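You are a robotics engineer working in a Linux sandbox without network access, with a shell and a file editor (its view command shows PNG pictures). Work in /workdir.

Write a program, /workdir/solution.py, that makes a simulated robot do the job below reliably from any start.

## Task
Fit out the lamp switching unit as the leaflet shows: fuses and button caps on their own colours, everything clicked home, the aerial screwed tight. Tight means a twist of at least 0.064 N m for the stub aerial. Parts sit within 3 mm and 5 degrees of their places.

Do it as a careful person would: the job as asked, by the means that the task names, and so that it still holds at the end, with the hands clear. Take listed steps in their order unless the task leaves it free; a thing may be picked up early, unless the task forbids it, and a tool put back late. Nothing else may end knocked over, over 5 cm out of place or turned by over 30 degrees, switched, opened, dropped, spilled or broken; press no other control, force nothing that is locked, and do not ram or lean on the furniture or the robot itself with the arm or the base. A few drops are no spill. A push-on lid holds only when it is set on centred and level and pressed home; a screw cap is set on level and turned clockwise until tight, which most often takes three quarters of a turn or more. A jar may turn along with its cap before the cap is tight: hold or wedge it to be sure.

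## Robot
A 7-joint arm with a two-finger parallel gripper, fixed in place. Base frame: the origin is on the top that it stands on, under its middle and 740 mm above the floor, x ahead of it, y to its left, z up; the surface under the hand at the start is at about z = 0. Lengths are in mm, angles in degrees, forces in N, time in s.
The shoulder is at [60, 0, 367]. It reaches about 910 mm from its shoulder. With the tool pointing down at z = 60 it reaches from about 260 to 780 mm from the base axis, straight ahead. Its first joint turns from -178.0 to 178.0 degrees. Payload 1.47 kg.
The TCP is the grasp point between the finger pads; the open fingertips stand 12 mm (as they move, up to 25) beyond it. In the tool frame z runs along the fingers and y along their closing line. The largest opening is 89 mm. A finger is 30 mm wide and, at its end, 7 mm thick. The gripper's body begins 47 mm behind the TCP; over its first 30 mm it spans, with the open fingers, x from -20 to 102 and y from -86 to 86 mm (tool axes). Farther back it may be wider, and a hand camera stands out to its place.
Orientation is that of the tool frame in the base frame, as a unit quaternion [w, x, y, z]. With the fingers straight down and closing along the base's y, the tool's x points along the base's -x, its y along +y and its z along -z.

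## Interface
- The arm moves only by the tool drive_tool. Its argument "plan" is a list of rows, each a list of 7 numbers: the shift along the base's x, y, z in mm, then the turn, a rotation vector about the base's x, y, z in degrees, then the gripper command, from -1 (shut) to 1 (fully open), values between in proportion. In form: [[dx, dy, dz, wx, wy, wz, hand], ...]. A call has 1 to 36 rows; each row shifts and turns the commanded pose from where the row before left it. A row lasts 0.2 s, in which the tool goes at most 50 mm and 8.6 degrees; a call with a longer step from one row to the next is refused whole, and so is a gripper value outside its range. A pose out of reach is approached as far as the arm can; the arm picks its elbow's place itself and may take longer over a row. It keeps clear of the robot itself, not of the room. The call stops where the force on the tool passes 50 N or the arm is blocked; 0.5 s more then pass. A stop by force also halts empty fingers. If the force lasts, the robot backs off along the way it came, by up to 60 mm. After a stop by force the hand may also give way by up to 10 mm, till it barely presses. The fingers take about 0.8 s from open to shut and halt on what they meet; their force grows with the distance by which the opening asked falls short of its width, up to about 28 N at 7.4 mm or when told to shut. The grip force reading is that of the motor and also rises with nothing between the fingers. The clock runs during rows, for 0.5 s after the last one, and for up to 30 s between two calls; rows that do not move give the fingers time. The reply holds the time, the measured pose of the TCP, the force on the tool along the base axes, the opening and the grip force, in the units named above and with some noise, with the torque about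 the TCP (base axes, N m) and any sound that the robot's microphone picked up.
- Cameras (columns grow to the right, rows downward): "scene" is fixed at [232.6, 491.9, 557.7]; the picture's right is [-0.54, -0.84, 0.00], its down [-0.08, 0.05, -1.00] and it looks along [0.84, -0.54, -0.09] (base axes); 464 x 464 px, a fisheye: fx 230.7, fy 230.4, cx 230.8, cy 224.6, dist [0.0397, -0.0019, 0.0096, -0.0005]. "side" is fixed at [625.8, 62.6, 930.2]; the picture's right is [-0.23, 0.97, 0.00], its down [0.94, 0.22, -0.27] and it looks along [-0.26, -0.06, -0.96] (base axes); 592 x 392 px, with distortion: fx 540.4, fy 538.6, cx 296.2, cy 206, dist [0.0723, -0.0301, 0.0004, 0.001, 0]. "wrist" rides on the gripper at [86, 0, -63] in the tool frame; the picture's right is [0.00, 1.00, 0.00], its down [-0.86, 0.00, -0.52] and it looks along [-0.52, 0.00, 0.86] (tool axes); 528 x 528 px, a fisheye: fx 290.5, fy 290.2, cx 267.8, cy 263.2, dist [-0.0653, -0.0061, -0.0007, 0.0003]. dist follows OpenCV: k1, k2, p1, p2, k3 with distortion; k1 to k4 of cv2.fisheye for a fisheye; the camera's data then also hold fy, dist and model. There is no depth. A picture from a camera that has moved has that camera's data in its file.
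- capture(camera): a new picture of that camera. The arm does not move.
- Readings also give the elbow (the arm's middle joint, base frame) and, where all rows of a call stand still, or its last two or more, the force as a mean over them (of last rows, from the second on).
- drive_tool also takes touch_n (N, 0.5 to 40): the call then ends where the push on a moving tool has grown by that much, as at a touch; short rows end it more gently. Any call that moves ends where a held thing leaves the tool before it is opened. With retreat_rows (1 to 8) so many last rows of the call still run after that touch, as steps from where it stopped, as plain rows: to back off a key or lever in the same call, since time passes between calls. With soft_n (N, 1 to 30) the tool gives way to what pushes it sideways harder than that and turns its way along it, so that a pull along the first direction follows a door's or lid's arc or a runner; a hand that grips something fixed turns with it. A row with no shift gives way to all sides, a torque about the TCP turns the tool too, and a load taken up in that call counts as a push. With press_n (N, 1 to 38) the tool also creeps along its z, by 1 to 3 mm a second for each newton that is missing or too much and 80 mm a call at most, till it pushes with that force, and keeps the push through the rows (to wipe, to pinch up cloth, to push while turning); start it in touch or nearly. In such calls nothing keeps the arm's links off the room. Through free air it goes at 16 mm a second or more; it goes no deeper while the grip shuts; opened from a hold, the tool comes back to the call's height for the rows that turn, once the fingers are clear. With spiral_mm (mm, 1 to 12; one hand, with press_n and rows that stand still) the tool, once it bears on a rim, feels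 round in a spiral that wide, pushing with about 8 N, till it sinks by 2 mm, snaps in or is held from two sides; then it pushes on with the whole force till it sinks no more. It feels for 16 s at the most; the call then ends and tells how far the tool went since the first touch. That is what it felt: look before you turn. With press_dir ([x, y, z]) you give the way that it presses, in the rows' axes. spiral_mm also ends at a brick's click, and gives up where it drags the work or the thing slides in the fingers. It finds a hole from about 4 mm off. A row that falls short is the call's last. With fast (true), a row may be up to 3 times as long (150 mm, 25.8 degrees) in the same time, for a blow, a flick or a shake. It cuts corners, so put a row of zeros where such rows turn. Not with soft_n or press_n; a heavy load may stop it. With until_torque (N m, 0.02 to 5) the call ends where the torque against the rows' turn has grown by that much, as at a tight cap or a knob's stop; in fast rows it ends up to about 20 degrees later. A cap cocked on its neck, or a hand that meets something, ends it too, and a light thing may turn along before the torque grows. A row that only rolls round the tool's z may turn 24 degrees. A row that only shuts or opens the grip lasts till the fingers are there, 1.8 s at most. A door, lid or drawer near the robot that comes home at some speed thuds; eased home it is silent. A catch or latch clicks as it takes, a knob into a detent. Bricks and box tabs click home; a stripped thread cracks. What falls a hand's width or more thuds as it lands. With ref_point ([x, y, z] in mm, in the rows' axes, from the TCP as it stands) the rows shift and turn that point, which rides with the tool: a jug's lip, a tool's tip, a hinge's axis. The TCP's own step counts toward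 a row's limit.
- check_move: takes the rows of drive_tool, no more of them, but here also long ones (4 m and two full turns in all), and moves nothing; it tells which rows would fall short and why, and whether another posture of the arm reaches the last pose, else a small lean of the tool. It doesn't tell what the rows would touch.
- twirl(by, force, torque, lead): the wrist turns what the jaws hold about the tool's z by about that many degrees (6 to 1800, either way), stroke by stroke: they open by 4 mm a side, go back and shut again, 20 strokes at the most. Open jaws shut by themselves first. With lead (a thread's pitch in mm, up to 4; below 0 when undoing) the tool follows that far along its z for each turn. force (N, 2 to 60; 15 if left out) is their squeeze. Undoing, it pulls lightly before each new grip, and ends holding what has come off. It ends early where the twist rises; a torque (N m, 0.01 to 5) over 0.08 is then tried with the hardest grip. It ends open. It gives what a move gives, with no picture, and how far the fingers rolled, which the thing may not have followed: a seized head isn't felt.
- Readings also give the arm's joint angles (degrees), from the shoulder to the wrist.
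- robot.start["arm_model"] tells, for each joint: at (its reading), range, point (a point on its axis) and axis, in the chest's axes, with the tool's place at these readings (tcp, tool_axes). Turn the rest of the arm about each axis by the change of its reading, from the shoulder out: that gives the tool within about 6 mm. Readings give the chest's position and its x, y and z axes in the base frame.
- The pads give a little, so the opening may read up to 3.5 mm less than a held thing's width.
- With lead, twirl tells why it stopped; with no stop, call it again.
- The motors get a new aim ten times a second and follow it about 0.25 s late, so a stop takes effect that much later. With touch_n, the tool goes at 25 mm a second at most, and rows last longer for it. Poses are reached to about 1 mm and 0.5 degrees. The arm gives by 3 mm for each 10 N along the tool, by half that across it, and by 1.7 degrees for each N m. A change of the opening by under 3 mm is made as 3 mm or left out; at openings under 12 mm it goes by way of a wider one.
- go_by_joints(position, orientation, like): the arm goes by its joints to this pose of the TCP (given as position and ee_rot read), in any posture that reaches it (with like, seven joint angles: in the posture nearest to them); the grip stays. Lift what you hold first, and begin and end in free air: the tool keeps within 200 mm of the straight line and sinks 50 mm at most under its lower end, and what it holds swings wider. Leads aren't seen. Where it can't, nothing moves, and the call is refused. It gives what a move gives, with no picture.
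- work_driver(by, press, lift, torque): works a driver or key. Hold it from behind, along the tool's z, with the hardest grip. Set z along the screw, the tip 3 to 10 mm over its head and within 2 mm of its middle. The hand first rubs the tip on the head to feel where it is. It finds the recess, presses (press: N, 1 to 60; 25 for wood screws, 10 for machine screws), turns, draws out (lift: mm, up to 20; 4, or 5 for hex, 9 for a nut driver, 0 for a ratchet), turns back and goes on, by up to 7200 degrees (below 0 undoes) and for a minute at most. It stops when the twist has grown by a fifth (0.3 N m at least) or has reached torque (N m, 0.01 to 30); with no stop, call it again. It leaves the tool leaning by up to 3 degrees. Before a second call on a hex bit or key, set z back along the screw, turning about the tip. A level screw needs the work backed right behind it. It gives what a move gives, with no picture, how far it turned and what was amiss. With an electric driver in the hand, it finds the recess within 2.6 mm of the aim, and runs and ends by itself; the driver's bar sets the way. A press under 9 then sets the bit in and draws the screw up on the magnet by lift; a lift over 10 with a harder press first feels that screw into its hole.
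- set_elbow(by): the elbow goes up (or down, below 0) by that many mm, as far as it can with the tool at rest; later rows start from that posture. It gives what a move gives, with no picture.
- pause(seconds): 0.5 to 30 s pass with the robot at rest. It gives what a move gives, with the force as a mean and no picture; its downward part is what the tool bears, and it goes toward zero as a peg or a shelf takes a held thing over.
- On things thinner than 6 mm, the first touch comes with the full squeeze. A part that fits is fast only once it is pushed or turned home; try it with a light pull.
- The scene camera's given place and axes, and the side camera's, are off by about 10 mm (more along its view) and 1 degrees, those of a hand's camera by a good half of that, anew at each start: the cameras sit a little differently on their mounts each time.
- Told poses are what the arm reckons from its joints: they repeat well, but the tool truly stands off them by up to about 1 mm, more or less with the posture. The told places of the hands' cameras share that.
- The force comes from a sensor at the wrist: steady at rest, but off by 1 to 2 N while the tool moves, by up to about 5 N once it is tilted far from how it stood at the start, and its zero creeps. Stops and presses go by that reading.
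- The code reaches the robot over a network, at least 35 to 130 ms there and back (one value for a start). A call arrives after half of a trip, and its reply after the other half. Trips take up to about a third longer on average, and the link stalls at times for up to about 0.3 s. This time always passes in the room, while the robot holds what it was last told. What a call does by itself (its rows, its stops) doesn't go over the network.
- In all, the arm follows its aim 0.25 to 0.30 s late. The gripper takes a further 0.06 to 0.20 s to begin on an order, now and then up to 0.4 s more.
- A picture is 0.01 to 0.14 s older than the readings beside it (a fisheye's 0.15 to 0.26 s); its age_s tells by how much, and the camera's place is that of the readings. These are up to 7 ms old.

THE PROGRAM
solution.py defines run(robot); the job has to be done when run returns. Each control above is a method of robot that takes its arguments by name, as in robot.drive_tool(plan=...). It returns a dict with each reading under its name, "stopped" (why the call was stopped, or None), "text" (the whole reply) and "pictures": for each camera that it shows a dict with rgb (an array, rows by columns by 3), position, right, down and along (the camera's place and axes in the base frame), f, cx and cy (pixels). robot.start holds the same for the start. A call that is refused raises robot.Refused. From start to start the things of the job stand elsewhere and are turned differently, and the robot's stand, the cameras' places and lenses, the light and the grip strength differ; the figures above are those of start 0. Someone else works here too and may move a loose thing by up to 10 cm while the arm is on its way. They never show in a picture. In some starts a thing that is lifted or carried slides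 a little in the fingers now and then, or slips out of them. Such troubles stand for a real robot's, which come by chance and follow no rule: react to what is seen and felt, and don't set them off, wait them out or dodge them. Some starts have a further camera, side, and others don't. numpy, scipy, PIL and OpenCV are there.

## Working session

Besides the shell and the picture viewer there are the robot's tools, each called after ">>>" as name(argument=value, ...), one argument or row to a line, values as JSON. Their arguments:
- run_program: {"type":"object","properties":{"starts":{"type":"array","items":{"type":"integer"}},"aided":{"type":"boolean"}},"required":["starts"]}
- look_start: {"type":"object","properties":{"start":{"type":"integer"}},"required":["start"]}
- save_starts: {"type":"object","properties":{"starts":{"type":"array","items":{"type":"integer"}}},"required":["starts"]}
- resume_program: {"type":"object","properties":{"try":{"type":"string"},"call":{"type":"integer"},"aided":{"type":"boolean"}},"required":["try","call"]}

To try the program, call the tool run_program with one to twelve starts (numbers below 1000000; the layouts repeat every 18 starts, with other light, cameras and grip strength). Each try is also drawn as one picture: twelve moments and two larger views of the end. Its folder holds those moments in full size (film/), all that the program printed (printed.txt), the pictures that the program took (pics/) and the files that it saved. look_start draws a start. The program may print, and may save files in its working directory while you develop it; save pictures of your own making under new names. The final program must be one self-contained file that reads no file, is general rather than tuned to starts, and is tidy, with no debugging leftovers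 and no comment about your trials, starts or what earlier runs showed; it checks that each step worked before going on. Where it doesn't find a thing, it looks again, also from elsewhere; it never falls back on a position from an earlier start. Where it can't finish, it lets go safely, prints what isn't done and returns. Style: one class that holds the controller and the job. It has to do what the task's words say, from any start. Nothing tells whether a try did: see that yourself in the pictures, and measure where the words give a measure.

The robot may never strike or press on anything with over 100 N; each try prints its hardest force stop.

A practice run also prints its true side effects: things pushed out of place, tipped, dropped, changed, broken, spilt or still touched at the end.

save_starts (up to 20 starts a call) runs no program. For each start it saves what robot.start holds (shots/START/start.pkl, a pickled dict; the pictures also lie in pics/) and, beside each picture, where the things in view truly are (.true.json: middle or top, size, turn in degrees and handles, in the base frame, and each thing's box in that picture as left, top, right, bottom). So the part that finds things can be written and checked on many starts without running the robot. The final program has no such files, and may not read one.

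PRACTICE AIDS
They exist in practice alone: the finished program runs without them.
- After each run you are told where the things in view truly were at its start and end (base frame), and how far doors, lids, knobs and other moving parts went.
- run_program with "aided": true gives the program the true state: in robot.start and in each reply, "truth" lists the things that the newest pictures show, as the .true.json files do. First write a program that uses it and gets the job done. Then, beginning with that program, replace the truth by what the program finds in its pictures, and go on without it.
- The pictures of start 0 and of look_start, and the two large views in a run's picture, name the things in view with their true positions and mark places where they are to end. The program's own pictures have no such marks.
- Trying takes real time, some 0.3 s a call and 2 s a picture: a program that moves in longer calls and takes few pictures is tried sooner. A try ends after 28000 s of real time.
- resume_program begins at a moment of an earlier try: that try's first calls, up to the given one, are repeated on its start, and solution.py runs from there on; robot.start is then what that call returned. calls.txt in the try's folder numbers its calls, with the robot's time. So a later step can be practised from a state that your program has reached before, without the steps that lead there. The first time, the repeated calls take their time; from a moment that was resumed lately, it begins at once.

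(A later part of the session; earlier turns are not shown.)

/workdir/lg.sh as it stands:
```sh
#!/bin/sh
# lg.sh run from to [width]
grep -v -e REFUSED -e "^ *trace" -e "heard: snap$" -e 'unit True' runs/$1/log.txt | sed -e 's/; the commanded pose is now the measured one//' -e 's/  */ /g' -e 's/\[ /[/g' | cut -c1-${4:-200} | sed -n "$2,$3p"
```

>>> run_program(
  starts=[126,144,145,146,147,148,149,150,151,152],
)

```text
start 126: the program ran to its end; ended at 1269 s after 806 calls; force stops 0; side effects: none; picture: runs/047_start126/film.png
truly, at the start (base frame, mm): lamp switching unit middle [313.0, -137.0, 11.0], turned 47.0 degrees; relay middle [238.0, -35.0, 11.0], turned -134.0 degrees; relay middle [305.0, 128.0, 11.0], turned 78.0 degrees; relay middle [560.0, -147.0, 11.0], turned -13.0 degrees; purple fuse middle [510.0, -110.0, 3.0], turned -44.0 degrees; red fuse middle [564.0, -232.0, 3.0], turned 79.0 degrees; yellow fuse middle [504.0, -33.0, 3.0], turned 89.0 degrees; blue button cap middle [384.0, 75.0, 7.0], turned 19.0 degrees; white button cap middle [220.0, 73.0, 7.0], turned -3.0 degrees; orange button cap middle [248.0, 200.0, 7.0], turned -37.0 degrees; radio board middle [665.0, -148.0, 6.0], turned -42.0 degrees; stub aerial middle [502.0, -254.0, 6.0], turned -106.0 degrees; leaflet middle [649.0, 115.0, 133.0], turned -57.0 degrees
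truly, at the end (base frame, mm): lamp switching unit middle [312.0, -136.0, 11.0], turned 48.0 degrees; relay middle [234.0, -176.0, 26.0], turned -132.0 degrees; relay middle [273.0, -132.0, 26.0], turned -133.0 degrees; relay middle [312.0, -90.0, 26.0], turned -132.0 degrees; purple fuse middle [264.0, -203.0, 18.0], turned -133.0 degrees; red fuse middle [303.0, -160.0, 18.0], turned -132.0 degrees; yellow fuse middle [342.0, -117.0, 18.0], turned -133.0 degrees; blue button cap middle [290.0, -227.0, 21.0], turned -28.0 degrees; white button cap middle [329.0, -184.0, 21.0], turned -58.0 degrees; orange button cap middle [369.0, -141.0, 21.0], turned -102.0 degrees; radio board middle [390.0, -88.0, 14.0], turned 48.0 degrees; stub aerial middle [338.0, -41.0, 41.0], turned 11.0 degrees; leaflet middle [649.0, 115.0, 133.0], turned -57.0 degrees
truly, parts that move: bench meter range knob turns from 0 (shut) to 180 (open) degrees: 0 at the start, 0 to 0 on the way, 0 at the end
red fuse: the fingers did not close on it
#791 t1269/1685 END [('f', 0.9), ('f', 0.5), ('f', 0.7), ('c', 0.2), ('c', -0.1), ('c', 0.1), ('r', 0.0), ('r', -0.2), ('r', -0.3), ('r', -0.3), ('a', 2.1)] MB 520 cpu 75

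start 144: the program ran to its end; ended at 1549 s after 939 calls; force stops 0; side effects: none; picture: runs/047_start144/film.png
truly, at the start (base frame, mm): lamp switching unit middle [313.0, -137.0, 11.0], turned 47.0 degrees; relay middle [238.0, -36.0, 11.0], turned -134.0 degrees; relay middle [305.0, 128.0, 11.0], turned 77.0 degrees; relay middle [560.0, -147.0, 11.0], turned -13.0 degrees; purple fuse middle [510.0, -110.0, 3.0], turned -44.0 degrees; red fuse middle [564.0, -232.0, 3.0], turned 79.0 degrees; yellow fuse middle [504.0, -34.0, 3.0], turned 89.0 degrees; blue button cap middle [384.0, 74.0, 7.0], turned 19.0 degrees; white button cap middle [220.0, 73.0, 7.0], turned -3.0 degrees; orange button cap middle [248.0, 200.0, 7.0], turned -37.0 degrees; radio board middle [665.0, -149.0, 6.0], turned -42.0 degrees; stub aerial middle [502.0, -254.0, 6.0], turned -106.0 degrees
truly, at the end (base frame, mm): lamp switching unit middle [295.0, -193.0, 11.0], turned 48.0 degrees; relay middle [255.0, -190.0, 26.0], turned -132.0 degrees; relay middle [216.0, -233.0, 26.0], turned -131.0 degrees; relay middle [294.0, -147.0, 26.0], turned 48.0 degrees; purple fuse middle [247.0, -260.0, 18.0], turned -132.0 degrees; red fuse middle [286.0, -217.0, 18.0], turned -132.0 degrees; yellow fuse middle [324.0, -174.0, 18.0], turned 48.0 degrees; blue button cap middle [274.0, -284.0, 21.0], turned -38.0 degrees; white button cap middle [312.0, -241.0, 21.0], turned -75.0 degrees; orange button cap middle [351.0, -198.0, 21.0], turned -105.0 degrees; radio board middle [372.0, -144.0, 14.0], turned 49.0 degrees; stub aerial middle [320.0, -97.0, 41.0], turned -53.0 degrees; leaflet middle [649.0, 115.0, 133.0], turned -57.0 degrees
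truly, parts that move: bench meter range knob turns from 0 (shut) to 180 (open) degrees: 0 at the start, 0 to 0 on the way, 0 at the end
purple fuse: the unit is not where it was
yellow fuse: it slipped out of the fingers
white cap: the arm has no clear way to it
blue relay: it does not go home
red radio: the fingers did not close on it
#924 t1549/1853 END [('f', 0.5), ('f', 0.2), ('f', 0.1), ('c', -0.1), ('c', -0.1), ('c', -0.0), ('r', 0.1), ('r', -0.3), ('r', -0.2), ('r', 1.6), ('a', 2.4)] MB 524 cpu 115

start 145: the program ran to its end; ended at 1713 s after 1094 calls; force stops 0; side effects: none; picture: runs/047_start145/film.png
truly, at the start (base frame, mm): lamp switching unit middle [550.0, 65.0, 11.0], turned 0.0 degrees; relay middle [344.0, 25.0, 11.0], turned -98.0 degrees; relay middle [346.0, 93.0, 11.0], turned 166.0 degrees; relay middle [260.0, -65.0, 11.0], turned -159.0 degrees; purple fuse middle [771.0, -35.0, 3.0], turned -155.0 degrees; red fuse middle [570.0, 171.0, 3.0], turned -91.0 degrees; yellow fuse middle [783.0, -222.0, 3.0], turned -170.0 degrees; blue button cap middle [515.0, -82.0, 7.0], turned -30.0 degrees; white button cap middle [690.0, -46.0, 7.0], turned 143.0 degrees; orange button cap middle [425.0, -140.0, 7.0], turned 115.0 degrees; radio board middle [748.0, 165.0, 6.0], turned 5.0 degrees; stub aerial middle [847.0, 147.0, 6.0], turned -172.0 degrees; leaflet middle [539.0, 340.0, 133.0], turned -10.0 degrees
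truly, at the end (base frame, mm): lamp switching unit middle [550.0, 66.0, 11.0], turned 0.0 degrees; relay middle [468.0, 97.0, 26.0], turned -180.0 degrees; relay middle [526.0, 97.0, 26.0], turned 0.0 degrees; relay middle [584.0, 97.0, 26.0], turned 180.0 degrees; purple fuse middle [468.0, 56.0, 18.0], turned -180.0 degrees; red fuse middle [526.0, 56.0, 18.0], turned -180.0 degrees; yellow fuse middle [584.0, 57.0, 18.0], turned -179.0 degrees; blue button cap middle [468.0, 20.0, 21.0], turned -54.0 degrees; white button cap middle [526.0, 20.0, 21.0], turned 157.0 degrees; orange button cap middle [584.0, 21.0, 21.0], turned 146.0 degrees; radio board middle [638.0, 41.0, 14.0], turned 0.0 degrees; stub aerial middle [638.0, 111.0, 41.0], turned -56.0 degrees; leaflet middle [539.0, 340.0, 133.0], turned -10.0 degrees
truly, parts that move: bench meter range knob turns from 0 (shut) to 180 (open) degrees: 0 at the start, 0 to 0 on the way, 0 at the end
blue cap: it has shifted in the fingers
blue cap: it has shifted in the fingers
blue cap: it has shifted in the fingers
blue relay: the unit is not where it was
blue relay: it does not go into its socket
#1093 t1713/2100 END [('f', 0.3), ('f', -0.1), ('f', 0.2), ('c', 0.0), ('c', 0.0), ('c', 0.1), ('r', 0.1), ('r', -0.8), ('r', -0.1), ('r', 0.1), ('a', 1.7)] MB 506 cpu 139

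start 146: the program ran to its end; ended at 1296 s after 780 calls; force stops 0; side effects: none; picture: runs/047_start146/film.png
truly, at the start (base frame, mm): lamp switching unit middle [352.0, -267.0, 11.0], turned -130.0 degrees; relay middle [354.0, 97.0, 11.0], turned -40.0 degrees; relay middle [274.0, -98.0, 11.0], turned -170.0 degrees; relay middle [219.0, -4.0, 11.0], turned 35.0 degrees; purple fuse middle [510.0, -366.0, 3.0], turned 26.0 degrees; red fuse middle [484.0, -306.0, 3.0], turned 18.0 degrees; yellow fuse middle [696.0, -337.0, 3.0], turned 80.0 degrees; blue button cap middle [160.0, -145.0, 7.0], turned 170.0 degrees; white button cap middle [295.0, 18.0, 7.0], turned 59.0 degrees; orange button cap middle [343.0, -19.0, 7.0], turned -120.0 degrees; radio board middle [515.0, -482.0, 6.0], turned -84.0 degrees; stub aerial middle [572.0, -304.0, 6.0], turned 152.0 degrees; leaflet middle [619.0, -53.0, 133.0], turned -56.0 degrees
truly, at the end (base frame, mm): lamp switching unit middle [352.0, -267.0, 11.0], turned -131.0 degrees; relay middle [429.0, -226.0, 26.0], turned -131.0 degrees; relay middle [354.0, -314.0, 26.0], turned -130.0 degrees; relay middle [392.0, -270.0, 26.0], turned -131.0 degrees; purple fuse middle [398.0, -199.0, 18.0], turned -130.0 degrees; red fuse middle [361.0, -243.0, 18.0], turned -131.0 degrees; yellow fuse middle [323.0, -287.0, 18.0], turned 49.0 degrees; blue button cap middle [371.0, -175.0, 21.0], turned 179.0 degrees; white button cap middle [333.0, -220.0, 21.0], turned 33.0 degrees; orange button cap middle [296.0, -264.0, 21.0], turned -158.0 degrees; radio board middle [276.0, -318.0, 14.0], turned -131.0 degrees; stub aerial middle [329.0, -363.0, 41.0], turned -33.0 degrees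; leaflet middle [619.0, -53.0, 133.0], turned -56.0 degrees
truly, parts that move: bench meter range knob turns from 0 (shut) to 180 (open) degrees: 0 at the start, 0 to 0 on the way, 0 at the end
purple fuse: the fingers did not close on it
#780 t1296/1572 END [('f', 0.2), ('f', 0.5), ('f', 0.2), ('c', 0.1), ('c', 0.2), ('c', -0.1), ('r', 0.4), ('r', 0.7), ('r', 0.9), ('r', 0.5), ('a', 4.2)] MB 516 cpu 90

start 147: the program ran to its end; ended at 1279 s after 789 calls; force stops 0; side effects: none; picture: runs/047_start147/film.png
truly, at the start (base frame, mm): lamp switching unit middle [438.0, -227.0, 11.0], turned -48.0 degrees; relay middle [117.0, -167.0, 11.0], turned -58.0 degrees; relay middle [214.0, -14.0, 11.0], turned -133.0 degrees; relay middle [213.0, -180.0, 11.0], turned -15.0 degrees; purple fuse middle [707.0, -506.0, 3.0], turned 104.0 degrees; red fuse middle [648.0, -330.0, 3.0], turned -62.0 degrees; yellow fuse middle [476.0, -453.0, 3.0], turned 58.0 degrees; blue button cap middle [337.0, 57.0, 7.0], turned 153.0 degrees; white button cap middle [282.0, -261.0, 7.0], turned 69.0 degrees; orange button cap middle [280.0, -44.0, 7.0], turned -72.0 degrees; radio board middle [487.0, -587.0, 6.0], turned 5.0 degrees; stub aerial middle [607.0, -359.0, 6.0], turned -32.0 degrees
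truly, at the end (base frame, mm): lamp switching unit middle [438.0, -226.0, 11.0], turned -48.0 degrees; relay middle [407.0, -143.0, 26.0], turned 131.0 degrees; relay middle [484.0, -230.0, 26.0], turned 132.0 degrees; relay middle [446.0, -187.0, 26.0], turned 131.0 degrees; purple fuse middle [376.0, -171.0, 18.0], turned 130.0 degrees; red fuse middle [415.0, -214.0, 18.0], turned 132.0 degrees; yellow fuse middle [453.0, -257.0, 18.0], turned 132.0 degrees; blue button cap middle [350.0, -195.0, 21.0], turned 117.0 degrees; white button cap middle [388.0, -238.0, 21.0], turned 76.0 degrees; orange button cap middle [427.0, -281.0, 21.0], turned -93.0 degrees; radio board middle [477.0, -308.0, 14.0], turned -48.0 degrees; stub aerial middle [530.0, -262.0, 41.0], turned -61.0 degrees; leaflet middle [653.0, -112.0, 133.0], turned -43.0 degrees
truly, parts that move: bench meter range knob turns from 0 (shut) to 180 (open) degrees: 0 at the start, 0 to 0 on the way, 0 at the end
white cap: the fingers did not close on it
#789 t1279/1650 END [('f', 0.5), ('f', 0.1), ('f', 0.3), ('c', 0.2), ('c', -0.1), ('c', -0.3), ('r', 0.3), ('r', 0.1), ('r', -0.7), ('r', 0.2), ('a', 0.6)] MB 522 cpu 90

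start 148: the program ran to its end; ended at 1235 s after 754 calls; force stops 0; side effects: none; picture: runs/047_start148/film.png
truly, at the start (base frame, mm): lamp switching unit middle [275.0, -316.0, 11.0], turned -136.0 degrees; relay middle [351.0, -27.0, 11.0], turned -30.0 degrees; relay middle [389.0, -175.0, 11.0], turned -126.0 degrees; relay middle [330.0, 130.0, 11.0], turned -69.0 degrees; purple fuse middle [547.0, -501.0, 3.0], turned -142.0 degrees; red fuse middle [460.0, -159.0, 3.0], turned 5.0 degrees; yellow fuse middle [334.0, -436.0, 3.0], turned -88.0 degrees; blue button cap middle [309.0, -66.0, 7.0], turned -143.0 degrees; white button cap middle [218.0, -12.0, 7.0], turned -72.0 degrees; orange button cap middle [199.0, -137.0, 7.0], turned 84.0 degrees; radio board middle [559.0, -594.0, 6.0], turned 107.0 degrees; stub aerial middle [426.0, -373.0, 6.0], turned -171.0 degrees; leaflet middle [542.0, -25.0, 133.0], turned -46.0 degrees
truly, at the end (base frame, mm): lamp switching unit middle [275.0, -315.0, 11.0], turned -136.0 degrees; relay middle [356.0, -281.0, 26.0], turned -136.0 degrees; relay middle [272.0, -362.0, 26.0], turned -136.0 degrees; relay middle [314.0, -321.0, 26.0], turned -136.0 degrees; purple fuse middle [327.0, -252.0, 18.0], turned -136.0 degrees; red fuse middle [286.0, -292.0, 18.0], turned -136.0 degrees; yellow fuse middle [244.0, -332.0, 18.0], turned -136.0 degrees; blue button cap middle [302.0, -226.0, 21.0], turned -179.0 degrees; white button cap middle [261.0, -266.0, 21.0], turned 119.0 degrees; orange button cap middle [219.0, -306.0, 21.0], turned 49.0 degrees; radio board middle [194.0, -358.0, 14.0], turned -136.0 degrees; stub aerial middle [243.0, -409.0, 41.0], turned -66.0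 degrees
truly, parts that move: bench meter range knob turns from 0 (shut) to 180 (open) degrees: 0 at the start, 0 to 0 on the way, 0 at the end
#753 t1235/1564 END [('f', 0.1), ('f', 0.4), ('f', 0.0), ('c', -0.0), ('c', 0.8), ('c', -0.3), ('r', 0.9), ('r', 0.5), ('r', 0.9), ('r', 0.3), ('a', 2.3)] MB 515 cpu 91

start 149: the program ran to its end; ended at 1289 s after 801 calls; force stops 0; side effects: none; picture: runs/047_start149/film.png
truly, at the start (base frame, mm): lamp switching unit middle [235.0, -391.0, 11.0], turned -90.0 degrees; relay middle [276.0, -215.0, 11.0], turned 9.0 degrees; relay middle [186.0, 6.0, 11.0], turned -116.0 degrees; relay middle [17.0, -352.0, 11.0], turned -87.0 degrees; purple fuse middle [126.0, -645.0, 3.0], turned 136.0 degrees; red fuse middle [248.0, -684.0, 5.0], turned 26.0 degrees; yellow fuse middle [73.0, -466.0, 3.0], turned -144.0 degrees; blue button cap middle [75.0, -302.0, 7.0], turned -6.0 degrees; white button cap middle [99.0, -372.0, 7.0], turned -23.0 degrees; orange button cap middle [195.0, -111.0, 7.0], turned -173.0 degrees; radio board middle [152.0, -580.0, 6.0], turned 146.0 degrees; stub aerial middle [147.0, -712.0, 6.0], turned 104.0 degrees; leaflet middle [467.0, -364.0, 133.0], turned -79.0 degrees
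truly, at the end (base frame, mm): lamp switching unit middle [235.0, -391.0, 11.0], turned -90.0 degrees; relay middle [267.0, -309.0, 26.0], turned 90.0 degrees; relay middle [267.0, -367.0, 26.0], turned 90.0 degrees; relay middle [267.0, -425.0, 26.0], turned 90.0 degrees; purple fuse middle [226.0, -309.0, 18.0], turned 89.0 degrees; red fuse middle [226.0, -367.0, 18.0], turned 90.0 degrees; yellow fuse middle [226.0, -425.0, 18.0], turned 90.0 degrees; blue button cap middle [190.0, -309.0, 21.0], turned 22.0 degrees; white button cap middle [190.0, -367.0, 21.0], turned -24.0 degrees; orange button cap middle [190.0, -425.0, 21.0], turned 138.0 degrees; radio board middle [210.0, -479.0, 14.0], turned -90.0 degrees; stub aerial middle [280.0, -479.0, 41.0], turned -98.0 degrees; leaflet middle [467.0, -364.0, 133.0], turned -79.0 degrees
truly, parts that move: bench meter range knob turns from 0 (shut) to 180 (open) degrees: 0 at the start, 0 to 0 on the way, 0 at the end
red fuse: the fingers did not close on it
red fuse: the fingers did not close on it
blue cap: the unit is not where it was
blue relay: it slipped out of the fingers
#801 t1289/1661 END [('f', 0.1), ('f', -0.1), ('f', -0.1), ('c', 0.6), ('c', 0.1), ('c', -0.2), ('r', -0.5), ('r', -0.7), ('r', 1.3), ('r', -0.1), ('a', 0.8)] MB 541 cpu 107

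start 150: the program ran to its end; ended at 1394 s after 845 calls; force stops 0; side effects: none; picture: runs/047_start150/film.png
truly, at the start (base frame, mm): lamp switching unit middle [366.0, -435.0, 11.0], turned 136.0 degrees; relay middle [268.0, -188.0, 11.0], turned 166.0 degrees; relay middle [547.0, -306.0, 11.0], turned -35.0 degrees; relay middle [323.0, -114.0, 11.0], turned -24.0 degrees; purple fuse middle [508.0, -605.0, 3.0], turned -144.0 degrees; red fuse middle [786.0, -304.0, 3.0], turned -74.0 degrees; yellow fuse middle [526.0, -177.0, 3.0], turned 18.0 degrees; blue button cap middle [416.0, -211.0, 7.0], turned 121.0 degrees; white button cap middle [401.0, -13.0, 7.0], turned 2.0 degrees; orange button cap middle [501.0, -216.0, 7.0], turned -111.0 degrees; radio board middle [649.0, -333.0, 6.0], turned -109.0 degrees; stub aerial middle [615.0, -441.0, 6.0], turned -49.0 degrees; leaflet middle [668.0, -61.0, 133.0], turned -44.0 degrees
truly, at the end (base frame, mm): lamp switching unit middle [365.0, -435.0, 11.0], turned 136.0 degrees; relay middle [360.0, -475.0, 26.0], turned 136.0 degrees; relay middle [402.0, -515.0, 26.0], turned -44.0 degrees; relay middle [319.0, -435.0, 26.0], turned -44.0 degrees; purple fuse middle [431.0, -485.0, 18.0], turned -44.0 degrees; red fuse middle [389.0, -445.0, 18.0], turned -44.0 degrees; yellow fuse middle [347.0, -405.0, 18.0], turned -44.0 degrees; blue button cap middle [456.0, -459.0, 21.0], turned 114.0 degrees; white button cap middle [414.0, -419.0, 21.0], turned -26.0 degrees; orange button cap middle [372.0, -379.0, 21.0], turned -123.0 degrees; radio board middle [319.0, -356.0, 14.0], turned 136.0 degrees; stub aerial middle [271.0, -407.0, 41.0], turned -87.0 degrees
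truly, parts that move: bench meter range knob turns from 0 (shut) to 180 (open) degrees: 0 at the start, 0 to 0 on the way, 0 at the end
blue cap: the fingers did not close on it
#845 t1394/1670 END [('f', 0.5), ('f', 0.9), ('f', 0.4), ('c', -0.1), ('c', -0.1), ('c', -0.1), ('r', 0.1), ('r', -0.1), ('r', -0.0), ('r', 0.6), ('a', 1.7)] MB 522 cpu 83

start 151: the program ran to its end; ended at 1530 s after 913 calls; force stops 0; side effects: none; picture: runs/047_start151/film.png
truly, at the start (base frame, mm): lamp switching unit middle [442.0, -335.0, 11.0], turned 44.0 degrees; relay middle [317.0, -279.0, 11.0], turned -55.0 degrees; relay middle [203.0, 13.0, 11.0], turned -98.0 degrees; relay middle [260.0, -199.0, 11.0], turned 168.0 degrees; purple fuse middle [638.0, -542.0, 3.0], turned -180.0 degrees; red fuse middle [725.0, -441.0, 5.0], turned 79.0 degrees; yellow fuse middle [692.0, -328.0, 3.0], turned 99.0 degrees; blue button cap middle [417.0, -152.0, 7.0], turned -118.0 degrees; white button cap middle [534.0, 33.0, 7.0], turned 39.0 degrees; orange button cap middle [332.0, -76.0, 7.0], turned 9.0 degrees; radio board middle [656.0, -300.0, 6.0], turned -47.0 degrees; stub aerial middle [732.0, -379.0, 6.0], turned -27.0 degrees
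truly, at the end (base frame, mm): lamp switching unit middle [442.0, -335.0, 11.0], turned 44.0 degrees; relay middle [361.0, -369.0, 26.0], turned -135.0 degrees; relay middle [444.0, -288.0, 26.0], turned -136.0 degrees; relay middle [403.0, -329.0, 26.0], turned -136.0 degrees; purple fuse middle [389.0, -399.0, 18.0], turned -137.0 degrees; red fuse middle [431.0, -358.0, 18.0], turned -136.0 degrees; yellow fuse middle [473.0, -318.0, 18.0], turned -136.0 degrees; blue button cap middle [414.0, -424.0, 21.0], turned -151.0 degrees; white button cap middle [456.0, -384.0, 21.0], turned -88.0 degrees; orange button cap middle [498.0, -344.0, 21.0], turned -5.0 degrees; radio board middle [523.0, -292.0, 14.0], turned 44.0 degrees; stub aerial middle [474.0, -242.0, 41.0], turned -79.0 degrees; leaflet middle [729.0, -161.0, 133.0], turned -50.0 degrees
truly, parts that move: bench meter range knob turns from 0 (shut) to 180 (open) degrees: 0 at the start, 0 to 0 on the way, 0 at the end
red fuse: the fingers did not come down on it
red fuse: the hand was held up on its way
red fuse: the fingers did not close on it
#913 t1530/1867 END [('f', 0.1), ('f', 0.2), ('f', 0.2), ('c', -0.2), ('c', 0.0), ('c', 0.2), ('r', -0.2), ('r', -0.1), ('r', -0.3), ('r', 0.5), ('a', 1.8)] MB 524 cpu 141

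start 152: the program ran to its end; ended at 1526 s after 995 calls; force stops 0; side effects: none; picture: runs/047_start152/film.png
truly, at the start (base frame, mm): lamp switching unit middle [428.0, -272.0, 11.0], turned -46.0 degrees; relay middle [256.0, -63.0, 11.0], turned -68.0 degrees; relay middle [239.0, 2.0, 11.0], turned -1.0 degrees; relay middle [274.0, -137.0, 11.0], turned 138.0 degrees; purple fuse middle [490.0, -471.0, 3.0], turned -90.0 degrees; red fuse middle [527.0, -209.0, 3.0], turned -180.0 degrees; yellow fuse middle [520.0, -650.0, 3.0], turned 173.0 degrees; blue button cap middle [330.0, -72.0, 7.0], turned 56.0 degrees; white button cap middle [177.0, -216.0, 7.0], turned 68.0 degrees; orange button cap middle [220.0, -162.0, 7.0], turned 29.0 degrees; radio board middle [542.0, -529.0, 6.0], turned -136.0 degrees; stub aerial middle [682.0, -369.0, 6.0], turned 117.0 degrees; leaflet middle [643.0, -126.0, 133.0], turned -48.0 degrees
truly, at the end (base frame, mm): lamp switching unit middle [428.0, -272.0, 11.0], turned -47.0 degrees; relay middle [475.0, -275.0, 26.0], turned 134.0 degrees; relay middle [395.0, -191.0, 26.0], turned 134.0 degrees; relay middle [435.0, -232.0, 26.0], turned -47.0 degrees; purple fuse middle [365.0, -219.0, 18.0], turned 133.0 degrees; red fuse middle [405.0, -261.0, 18.0], turned 134.0 degrees; yellow fuse middle [445.0, -303.0, 18.0], turned 133.0 degrees; blue button cap middle [339.0, -243.0, 21.0], turned 36.0 degrees; white button cap middle [379.0, -285.0, 21.0], turned 80.0 degrees; orange button cap middle [419.0, -328.0, 21.0], turned 28.0 degrees; radio board middle [470.0, -353.0, 14.0], turned -47.0 degrees; stub aerial middle [521.0, -305.0, 41.0], turned -75.0 degrees; leaflet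 middle [643.0, -126.0, 133.0], turned -48.0 degrees
truly, parts that move: bench meter range knob turns from 0 (shut) to 180 (open) degrees: 0 at the start, 0 to 0 on the way, 0 at the end
blue relay: the fingers did not close on it
brass aerial: it does not go into its socket
#995 t1526/2014 END [('f', 0.6), ('f', 0.4), ('f', 0.5), ('c', -0.0), ('c', 0.1), ('c', -0.4), ('r', -0.3), ('r', -0.6), ('r', -0.3), ('r', -0.1), ('a', 1.5)] MB 506 cpu 102
```

```bash
cd /workdir && rm -rf src_047 && cp -r src src_047 && ls runs/047_start144 && for s in 144 145 146 152; do echo == $s; grep -n -e "twirl" -e "gauge.*aerial" runs/047_start$s/log.txt | cut -c1-260; done
```

```text
calls.txt
film
film.png
hops.pkl
log.txt
pics
printed.txt
shots.pkl
solution.py
state_103.pkl
state_110.pkl
state_131.pkl
state_164.pkl
state_182.pkl
state_189.pkl
state_210.pkl
state_214.pkl
state_22.pkl
state_245.pkl
state_252.pkl
state_271.pkl
state_305.pkl
state_324.pkl
state_355.pkl
state_372.pkl
state_390.pkl
state_422.pkl
state_43.pkl
state_440.pkl
state_471.pkl
state_49.pkl
state_491.pkl
state_526.pkl
state_559.pkl
state_566.pkl
state_586.pkl
state_620.pkl
state_640.pkl
state_674.pkl
state_700.pkl
state_720.pkl
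state_741.pkl
state_748.pkl
state_767.pkl
state_796.pkl
state_819.pkl
state_839.pkl
state_84.pkl
state_867.pkl
state_886.pkl
state_908.pkl
== 144
248:#908 t1415/1694 gauge pic107 brass aerial rise 7.6 fast False ['0.44*0.68', '0.45*0.75', '0.47*0.76', '0.47*0.76', '0.55*0.75'] []
250:#913 t1421/1700 gauge pic108 brass aerial rise 5.1 fast False ['0.76*0.52', '0.76*0.52', '0.79*0.52', '0.79*0.52', '0.79*0.52'] []
251:   #918 twirl fingers rolled: 1110.0 | strokes: 7
252:   #919 twirl fingers rolled: 319.0 | strokes: 4 | stopped: the twist at the wrist rose to the torque asked for
253:   #920 twirl fingers rolled: 1.0 | strokes: 2 | stopped: the twist at the wrist rose to the torque asked for
255:#923 t1547/1852 gauge pic109 brass aerial rise 2.4 fast True ['0.77*0.60', '0.78*0.60', '0.79*0.60', '0.81*0.60', '0.77*0.60'] []
== 145
235:#1077 t1574/1954 gauge pic112 brass aerial rise 3.5 fast False ['0.57*0.70', '0.58*0.70', '0.58*0.74', '0.62*0.74', '0.57*0.63'] []
237:#1082 t1580/1960 gauge pic113 brass aerial rise 4.3 fast False ['0.62*0.60', '0.62*0.61', '0.61*0.61', '0.61*0.61', '0.63*0.61'] []
238:   #1087 twirl fingers rolled: 1070.0 | strokes: 7
239:   #1088 twirl fingers rolled: 363.0 | strokes: 5 | stopped: the twist at the wrist rose to the torque asked for
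240:   #1089 twirl fingers rolled: 1.0 | strokes: 2 | stopped: the twist at the wrist rose to the torque asked for
242:#1092 t1711/2099 gauge pic114 brass aerial rise 1.7 fast True ['0.62*0.59', '0.62*0.59', '0.64*0.60', '0.59*0.60', '0.59*0.61'] []
== 146
178:#764 t1164/1425 gauge pic87 brass aerial rise 4.7 fast False ['0.51*0.67', '0.51*0.67', '0.59*0.73', '0.58*0.73', '0.56*0.68'] []
180:#769 t1171/1433 gauge pic88 brass aerial rise 6.0 fast False ['0.83*0.58', '0.84*0.57', '0.86*0.57', '0.82*0.58', '0.89*0.57'] []
181:   #774 twirl fingers rolled: 1110.0 | strokes: 7
182:   #775 twirl fingers rolled: 309.0 | strokes: 4 | stopped: the twist at the wrist rose to the torque asked for
183:   #776 twirl fingers rolled: 1.0 | strokes: 2 | stopped: the twist at the wrist rose to the torque asked for
185:#779 t1294/1571 gauge pic89 brass aerial rise 4.2 fast True ['0.65*0.69', '0.65*0.69', '0.66*0.69', '0.68*0.69', '0.55*0.65'] []
== 152
197:#979 t1394/1860 gauge pic91 brass aerial rise 3.7 fast False ['0.61*0.73', '0.63*0.74', '0.63*0.75', '0.62*0.75', '0.53*0.67'] []
199:#984 t1400/1866 gauge pic92 brass aerial rise 4.6 fast False ['0.79*0.62', '0.78*0.62', '0.77*0.62', '0.77*0.63', '0.76*0.63'] []
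200:   #989 twirl fingers rolled: 1110.0 | strokes: 7
201:   #990 twirl fingers rolled: 309.0 | strokes: 4 | stopped: the twist at the wrist rose to the torque asked for
202:   #991 twirl fingers rolled: 1.0 | strokes: 2 | stopped: the twist at the wrist rose to the torque asked for
204:#994 t1524/2013 gauge pic93 brass aerial rise 1.5 fast True ['0.85*0.61', '0.85*0.61', '0.85*0.61', '0.85*0.61', '0.40*0.60'] []
```

View /workdir/runs/047_start144/film.png

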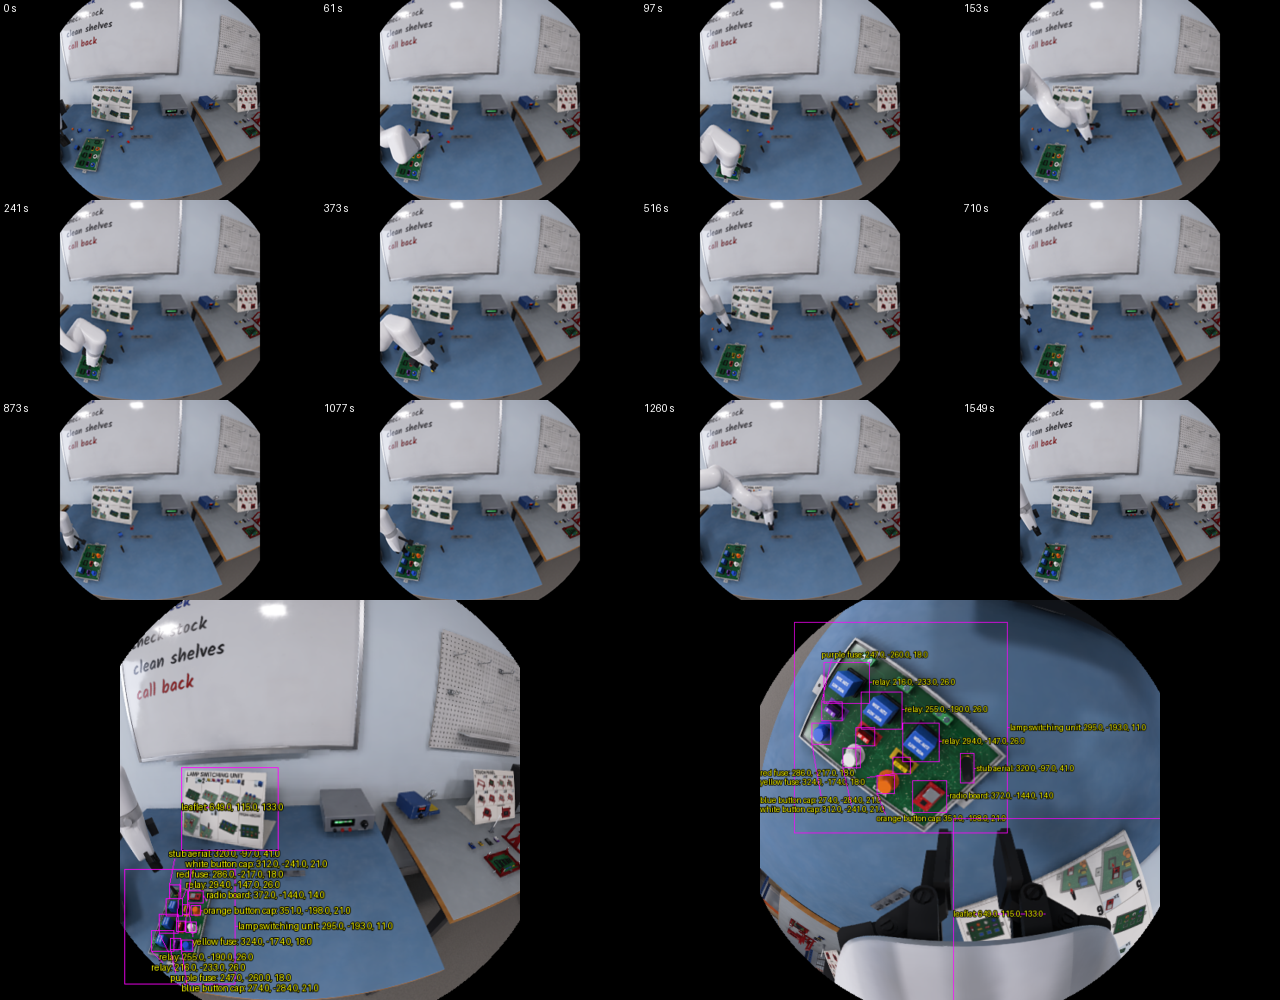

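```bash
cd /workdir && grep -n "does not go home" runs/047_start144/log.txt; n=$(./lg.sh 047_start144 1 999 | grep -n "does not go home" | cut -d: -f1); ./lg.sh 047_start144 $((n-22)) $((n+16)) 260
```

```text
195:blue relay: it does not go home
 inhand sup0.53 shift [0.1 -0.8] True mid [254.2 -190.3 42.6] moved [-0. 0. -0.6] []
#593 t941/1159 insert blue relay [268. -202. 57.] h-42 t-37 lean [0. 0.6] short 0 q [-43. 28. -0. 131. -1. 58. -1.]
 push 1.1:0.1 2.2:-0.1 3.5:0.1 4.2:3.3 4.7:4.7 4.7:5.7 5.2:7.8 6.2:9.4 6.8:11.8 7.0:12.3 7.4:14.6 7.6:15.4 10.7:9.8 11.0:12.2 11.1:16.0 side [0.7 -1.9] F [-0. 1.2]
 in: tool-mouth [0.3 -1.2 -7.8] unit z 0.8 fast True
#620 t975/1215 gauge pic75 blue relay rise -0.3 fast True ['0.83*0.78', '0.83*0.78', '0.31*0.62', '0.32*0.62', '0.25*0.45'] []
 pic76 stock: blurel[559.4 -145.4 10.5] up[0. 1. -0.] m0.59 s0.92 | redrad[664.4 -147. 6. ] up[0. -0. 1.] m0.56 s0.98 | braaer[501.9 -252.6 6. ] up[-0. 1. -0.1] m0.48 s0.90
#624 t980/1220 FOUND blurel[559.4 -145.4 10.5] up[0. 1. -0.] m0.59 s0.92 []
#629 t990/1229 pick pic77 blurel[559.5 -147.9 10.5] up[0. 1. 0.] m0.53 s0.80 direct tot2.5 [554. -170. 29.] h77 t53 gap40 q [-42. 52. 2. 90. 45. 76. -144.]
 gap 28.0 hold-planned [-0. -0.1 0. ] [-0. 0. 0.]
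 inhand sup0.33 shift [0.1 -1.3] True mid [293.5 -146.3 41.4] moved [0. -0. -1.] []
#646 t1021/1261 insert blue relay [307. -158. 57.] h-42 t-37 lean [0. 0.6] short 0 q [-33. 28. -2. 131. 6. 58. 2.]
 push 1.1:-0.2 2.6:-0.1 3.5:0.1 5.0:0.1 6.1:0.3 6.8:3.1 7.2:5.3 8.0:5.6 9.0:6.6 9.6:6.2 10.5:6.8 11.0:6.9 12.3:6.6 13.9:6.2 side [0. -6.3] F [-0.7 -4.5]
 in: tool-mouth [0.3 -4.3 -8.7] unit z 0.6 fast False
#674 t1057/1320 gauge pic80 blue relay rise 7.9 fast False ['0.31*0.50', '0.23*0.42', '0.23*0.42', '0.56*0.36', '0.56*0.37'] []
#674 t1057/1320 PRESS blue relay
#678 t1062/1325 gauge pic81 blue relay rise -6.6 fast False ['0.45*0.66', '0.40*0.53', '0.40*0.53', '0.40*0.53', '0.39*0.53'] []
 push 1.5:-0.1 3.4:-0.1 4.9:0.1 6.0:0.2 7.3:0.1 8.6:0.2 10.1:0.2 11.7:0.1 12.8:0.0 13.4:3.3 13.4:6.5 13.5:9.6 13.5:12.4 13.6:15.2 13.6:18.5 14.2:20.4 side [0.1 0.9] F [-1.4 3.2]
#700 t1090/1357 gauge pic82 blue relay rise -6.0 fast False ['0.41*0.65', '0.35*0.53', '0.34*0.53', '0.34*0.53', '0.35*0.53'] []
#700 t1090/1357 PRESS blue relay
#702 t1092/1360 gauge pic83 blue relay rise -6.0 fast False ['0.42*0.63', '0.33*0.53', '0.33*0.53', '0.33*0.53', '0.32*0.53'] []
 push 1.0:-0.1 2.4:-0.1 3.8:-0.1 4.9:-0.1 6.4:0.0 8.3:0.0 9.1:0.0 10.5:-0.2 11.8:0.0 13.2:2.9 side [-0.1 0. ] F [0.2 0.3]
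#718 t1113/1377 gauge pic84 blue relay rise -6.5 fast False ['0.48*0.62', '0.33*0.52', '0.33*0.52', '0.33*0.52', '0.33*0.52'] []
blue relay: it does not go home
 pic86 stock: blurel[281.7 -138.3 18.2] up[-0. 1. -0.] m0.44 s0.32
#725 t1122/1390 FOUND blurel[290.3 -142.7 25.5] up[0. 1. -0.3] m0.19 s0.60 propped []
#729 t1131/1399 pick pic88 blurel[290.1 -143. 24.8] up[0. 1. -0.3] m0.28 s0.65 CARRY tot1.6 [293. -146. 46.] h-42 t-9 gap40 q [-21. 3. -12. 157. 4. 32. 5.]
 gap 28.0 hold-planned [-0. -0. -0.] [-0.8 0. 0. ]
#748 t1169/1439 put down blurel[460. -50. 10.5] up[0. 1. 0.] m1.00 s1.00
 pic90 stock: blurel[457.5 -50.9 10.5] up[0. 1. -0.] m0.51 s0.77
#752 t1176/1446 FOUND blurel[457.5 -50.9 10.5] up[0. 1. -0.] m0.51 s0.77 []
#758 t1186/1456 pick pic91 blurel[457.6 -51.2 10.5] up[-0. 1. -0.] m0.52 s0.73 direct tot5.2 [438. -62. 29.] h29 t53 gap40 q [17. 26. -49. 157. 114. 68. -165.]
 gap 28.0 hold-planned [-0. -0.1 -0. ] [-0.4 0. 0.2]
 inhand sup0.75 shift [0.4 -1. ] True mid [292.6 -145.8 42.9] moved [0. -0. -0.8] []
#774 t1214/1489 insert blue relay [307. -159. 57.] h-42 t-37 lean [0. 0.6] short 0 q [-34. 28. -1. 131. 5. 58. 2.]
 push 1.5:0.0 2.6:0.3 3.7:1.3 3.8:3.1 4.6:3.9 5.4:7.8 5.6:9.3 6.7:10.6 7.0:12.0 7.0:11.9 7.5:14.2 10.6:10.4 10.8:12.8 10.9:16.1 side [0.2 -2.5] F [1.5 0.4]
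 in: tool-mouth [0.3 -2.1 -7.8] unit z 0.7 fast True
#796 t1242/1533 gauge pic94 blue relay rise -0.2 fast True ['0.92*0.66', '0.93*0.66', '0.33*0.51', '0.32*0.45', '0.25*0.36'] []
 pic95 stock: redrad[663.8 -149.8 6. ] up[0. 0. 1.] m0.51 s0.97
#800 t1248/1538 FOUND redrad[663.8 -149.8 6. ] up[0. 0. 1.] m0.51 s0.97 []
```

```bash
cd /workdir && n=$(./lg.sh 047_start145 1 999 | grep -n "has shifted" | head -1 | cut -d: -f1); ./lg.sh 047_start145 $((n-6)) $((n+36)) 220; n=$(./lg.sh 047_start145 1 999 | grep -n "does not go into" | head -1 | cut -d: -f1); echo ...; ./lg.sh 047_start145 $((n-22)) $((n+10)) 220
```

```text
#278 t436/530 gauge pic36 yellow fuse rise 0.2 fast True ['0.90*0.81', '0.90*0.81', '0.46*0.70', '0.26*0.51', '0.26*0.44', '0.27*0.43'] []
 pic37 stock: blucap[512.6 -82.7 6.5] up[0. -0. 1.] m0.74 s0.88
#282 t441/535 FOUND blucap[512.6 -82.7 6.5] up[0. -0. 1.] m0.74 s0.88 []
#286 t447/542 pick pic38 blucap[513.1 -82.5 6.5] up[-0. -0. 1.] m0.72 s0.84 direct tot0.9 [513. -83. 29.] h-3 t-0 gap32 q [-11. 24. 1. 131. -1. 25. -7.]
 gap 19.6 hold-planned [0. -0.1 0. ] [-0.5 -0. -0.4]
 inhand sup0.17 shift [0.7 -0.4] False mid [466. 22.4 35.5] moved [0. 0. 0.] []
blue cap: it has shifted in the fingers
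#312 t496/604 put down blucap[510. -170. 6.5] up[-0. 0. 1.] m1.00 s1.00
 pic43 stock: blucap[511.9 -168.6 6.5] up[-0. -0. 1.] m0.73 s0.82 | oracap[423.8 -139.7 6.5] up[-0. -0. 1.] m0.45 s0.98
#315 t500/608 FOUND blucap[511.9 -168.6 6.5] up[-0. -0. 1.] m0.73 s0.82 []
#318 t504/613 pick pic44 blucap[512.2 -169. 6.5] up[-0. -0. 1.] m0.74 s0.90 direct tot0.6 [512. -169. 29.] h-16 t-0 gap32 q [-17. 27. -3. 126. 3. 28. -7.]
 gap 19.6 hold-planned [-0. -0.1 0. ] [0.8 0. -0.6]
 inhand sup0.17 shift [0.5 0.3] False mid [466.5 20.9 35.2] moved [0. 0. 0.] []
blue cap: it has shifted in the fingers
#344 t552/670 put down blucap[500. -90. 6.5] up[0. 0. 1.] m1.00 s1.00
 pic49 stock: blucap[500.2 -90.6 6.5] up[-0. 0. 1.] m0.58 s0.94 | oracap[424.5 -140.5 6.5] up[-0. 0. 1.] m0.56 s1.00
#347 t557/675 FOUND blucap[500.2 -90.6 6.5] up[-0. 0. 1.] m0.58 s0.94 []
#350 t562/681 pick pic50 blucap[500. -89.8 6.5] up[-0. 0. 1.] m0.72 s0.94 direct tot1.2 [500. -90. 29.] h-1 t0 gap32 q [-10. 23. -1. 133. 1. 24. -11.]
 gap 20.0 hold-planned [0. 0. 0.] [-0.1 -0. -0.6]
 inhand sup0.16 shift [0.7 0.7] False mid [467.8 19.4 35.5] moved [0. 0. 0.] []
blue cap: it has shifted in the fingers
#376 t610/739 put down blucap[570. -90. 6.5] up[-0. 0. 1.] m1.00 s1.00
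 pic55 stock: whicap[690. -45.7 6.5] up[-0. -0. 1.] m0.74 s0.71 | blucap[569.9 -91.2 6.5] up[-0. 0. 1.] m0.71 s0.91
#379 t613/743 FOUND blucap[569.9 -91.2 6.5] up[-0. 0. 1.] m0.71 s0.91 []
#382 t618/749 pick pic56 blucap[570. -91.3 6.5] up[-0. -0. 1.] m0.73 s0.95 direct tot0.7 [570. -91. 29.] h-15 t-0 gap32 q [-12. 31. 2. 117. -2. 31. 6.]
 gap 19.6 hold-planned [-0. -0. -0.] [-0. -0. -0.3]
 inhand sup0.22 shift [0.5 0.3] True mid [468.1 19.7 35.2] moved [-0.2 -0. -0. ] []
#397 t640/773 insert blue cap [468. 20. 49.] h5 t0 lean [0. 0.] short 0 q [2. 24. 0. 141. -1. 15. -2.]
 push 0.8:0.1 2.1:0.2 3.2:0.3 5.4:0.3 6.3:0.3 7.5:-0.1 8.0:2.6 8.0:5.5 7.9:8.1 9.1:8.3 9.1:11.1 9.1:12.3 9.2:15.0 side [-0.8 0.3] F [-4.7 -0.2]
 in: tool-mouth [-0.5 0.3 -6.7] unit z 0.3 fast True
#425 t673/822 gauge pic59 blue cap rise 0.0 fast True ['0.85*0.92', '0.85*0.92', '0.85*0.92', '0.85*0.92'] []
 pic60 stock: whicap[689.1 -45.7 6.5] up[-0. 0. 1.] m0.71 s0.83
#429 t678/827 FOUND whicap[689.1 -45.7 6.5] up[-0. 0. 1.] m0.71 s0.83 []
#432 t683/834 pick pic61 whicap[689.3 -46.6 6.5] up[-0. 0. 1.] m0.71 s0.79 direct tot0.7 [689. -47. 29.] h-10 t-0 gap32 q [-3. 49. -1. 85. 1. 46. 5.]
 gap 19.6 hold-planned [0. 0.4 0. ] [-0.4 -0. 0.8]
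 inhand sup0.50 shift [0.6 0.4] True mid [524.9 20.6 34.6] moved [-0.3 -0. 0. ] []
#448 t706/857 insert white cap [526. 20. 50.] h5 t-0 lean [-0. -0.] short 0 q [3. 30. -0. 128. -0. 22. -2.]
 push 2.0:0.2 3.0:0.1 4.0:0.2 5.3:0.4 7.3:0.2 8.2:0.6 8.4:5.0 8.4:4.9 8.5:7.4 8.5:8.8 9.7:9.1 9.7:11.3 9.8:12.7 9.8:14.7 side [-0.1 0.2] F [-4.1 0.8]
 in: tool-mouth [0.1 0.1 -6.8] unit z -0.1 fast True
#476 t740/906 gauge pic64 white cap rise 0.0 fast True ['0.86*0.87', '0.86*0.87', '0.86*0.87', '0.21*0.76'] []
 pic65 stock: oracap[424.1 -139.6 6.5] up[-0. 0. 1.] m0.48 s0.91
#479 t743/910 FOUND oracap[424.1 -139.6 6.5] up[-0. 0. 1.] m0.48 s0.91 []
#482 t748/916 pick pic66 oracap[423.8 -139.8 6.5] up[-0. 0. 1.] m0.31 s0.85 direct tot0.9 [424. -140. 29.] h-25 t-0 gap32 q [-20. 15. -1. 146. 1. 19. 4.]
...
 in: tool-mouth [-1.5 0. -6.8] unit z 0.5 fast True
#528 t807/991 gauge pic69 orange cap rise 0.1 fast True ['0.88*0.83', '0.88*0.83', '0.88*0.83', '0.19*0.67'] []
 pic70 stock: blurel[342.4 25. 10.5] up[-0. 1. -0.] m0.50 s0.89 | blurel[344. 93.3 10.5] up[0. 1. -0.] m0.42 s0.89
#531 t810/995 FOUND blurel[342.4 25. 10.5] up[-0. 1. -0.] m0.50 s0.89 []
#534 t816/1002 pick pic71 blurel[344. 24.3 10.5] up[-0. 1. -0.] m0.44 s0.93 CARRY tot1.0 [346. 24. 28.] h-7 t-12 gap40 q [4. 7. -0. 154. 5. 30. 7.]
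 gap 28.0 hold-planned [0. -0.3 0. ] [0. 0. -1.5]
#552 t851/1041 put down blurel[450. -90. 10.5] up[0. 1. 0.] m1.00 s1.00
 pic73 stock: blurel[448.4 -90.4 10.5] up[-0. 1. 0.] m0.43 s0.92
#555 t854/1045 FOUND blurel[448.4 -90.4 10.5] up[-0. 1. 0.] m0.43 s0.92 []
#560 t861/1053 pick pic74 blurel[449.5 -88.6 10.5] up[-0. 1. 0.] m0.57 s0.84 direct tot2.8 [438. -69. 29.] h-59 t53 gap40 q [36. 46. -0. 142. 89. -53. 10.]
 gap 28.0 hold-planned [-0. -0.3 -0. ] [-0.7 -0. -0. ]
 pic76 unit False sup0.47 agree0.23 [-0. 0. 0.] 0.00
blue relay: the unit is not where it was
 inhand sup0.29 shift [-0.1 0.6] True mid [469.3 97.3 42.3] moved [0. -0. 0.4] []
#590 t904/1106 insert blue relay [470. 116. 56.] h90 t-37 lean [0. -0.6] short 0 q [28. 35. 1. 120. -41. 54. -28.]
 push 1.5:0.0 2.3:3.1 2.4:5.8 2.5:8.6 2.6:10.0 side [-0.5 0.4] F [-2.4 0. ]
 push 1.4:0.2 1.5:6.1 1.5:7.4 1.6:9.9 side [0.5 0.3] F [-2. 0.3]
 push 1.3:0.2 1.8:1.6 1.9:5.9 2.0:5.9 2.0:8.5 2.1:11.1 side [-0.4 0.2] F [-3.9 -0.1]
 push 0.8:2.9 0.8:6.0 0.8:8.6 0.9:10.2 side [0.1 0.4] F [-2.3 0. ]
 push 1.2:-0.1 2.2:3.1 2.3:5.6 2.4:8.4 2.5:10.8 side [0. 0.1] F [-3.2 -0.3]
 push 1.5:-0.1 1.7:5.9 1.7:5.9 1.8:8.3 1.8:10.1 side [0.1 -0. ] F [-1.7 -0.6]
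 push 1.2:-0.1 1.7:2.1 1.7:6.3 1.8:7.5 1.8:10.3 side [0.2 0.2] F [-1.3 0.4]
blue relay: it does not go into its socket
#704 t1050/1319 put down blurel[430. -160. 17.5] up[0. -0. 1.] m1.00 s1.00
 pic82 stock: blurel[429.6 -151.9 17.5] up[-0. -0. 1.] m0.32 s0.76
#707 t1053/1324 FOUND blurel[429.6 -151.9 17.5] up[-0. -0. 1.] m0.32 s0.76 []
#710 t1057/1328 pick pic83 blurel[429.7 -151.8 17.5] up[-0. -0. 1.] m0.35 s0.89 direct tot0.9 [430. -152. 47.] h0 t0 gap33 q [-26. 14. 4. 144. -2. 23. -20.]
 gap 20.8 hold-planned [0. -0.2 -0. ] [0.3 -0. -0.4]
 inhand sup0.47 shift [0.5 0.8] True mid [467.4 96.2 41.9] moved [-0.7 0. -0. ] []
#727 t1081/1351 insert blue relay [468. 97. 64.] h0 t0 lean [0. -0.] short 0 q [13. 22. 0. 139. 0. 18. 13.]
 push 1.4:0.2 2.5:0.2 3.7:0.4 4.6:2.6 5.4:4.1 5.6:5.5 6.0:7.7 6.1:7.7 6.3:10.2 7.1:10.6 7.4:11.9 7.8:13.5 7.9:14.1 8.2:15.4 11.3:11.1 11.4:13.5 side [-0.6 0. ] F [-1. -1.4]
 in: tool-mouth [-0.7 0.3 -8.4] unit z 0.6 fast True
#758 t1118/1410 gauge pic86 blue relay rise 0.1 fast True ['0.84*0.43', '0.82*0.42', '0.84*0.42', '0.84*0.42', '0.80*0.42'] []
```

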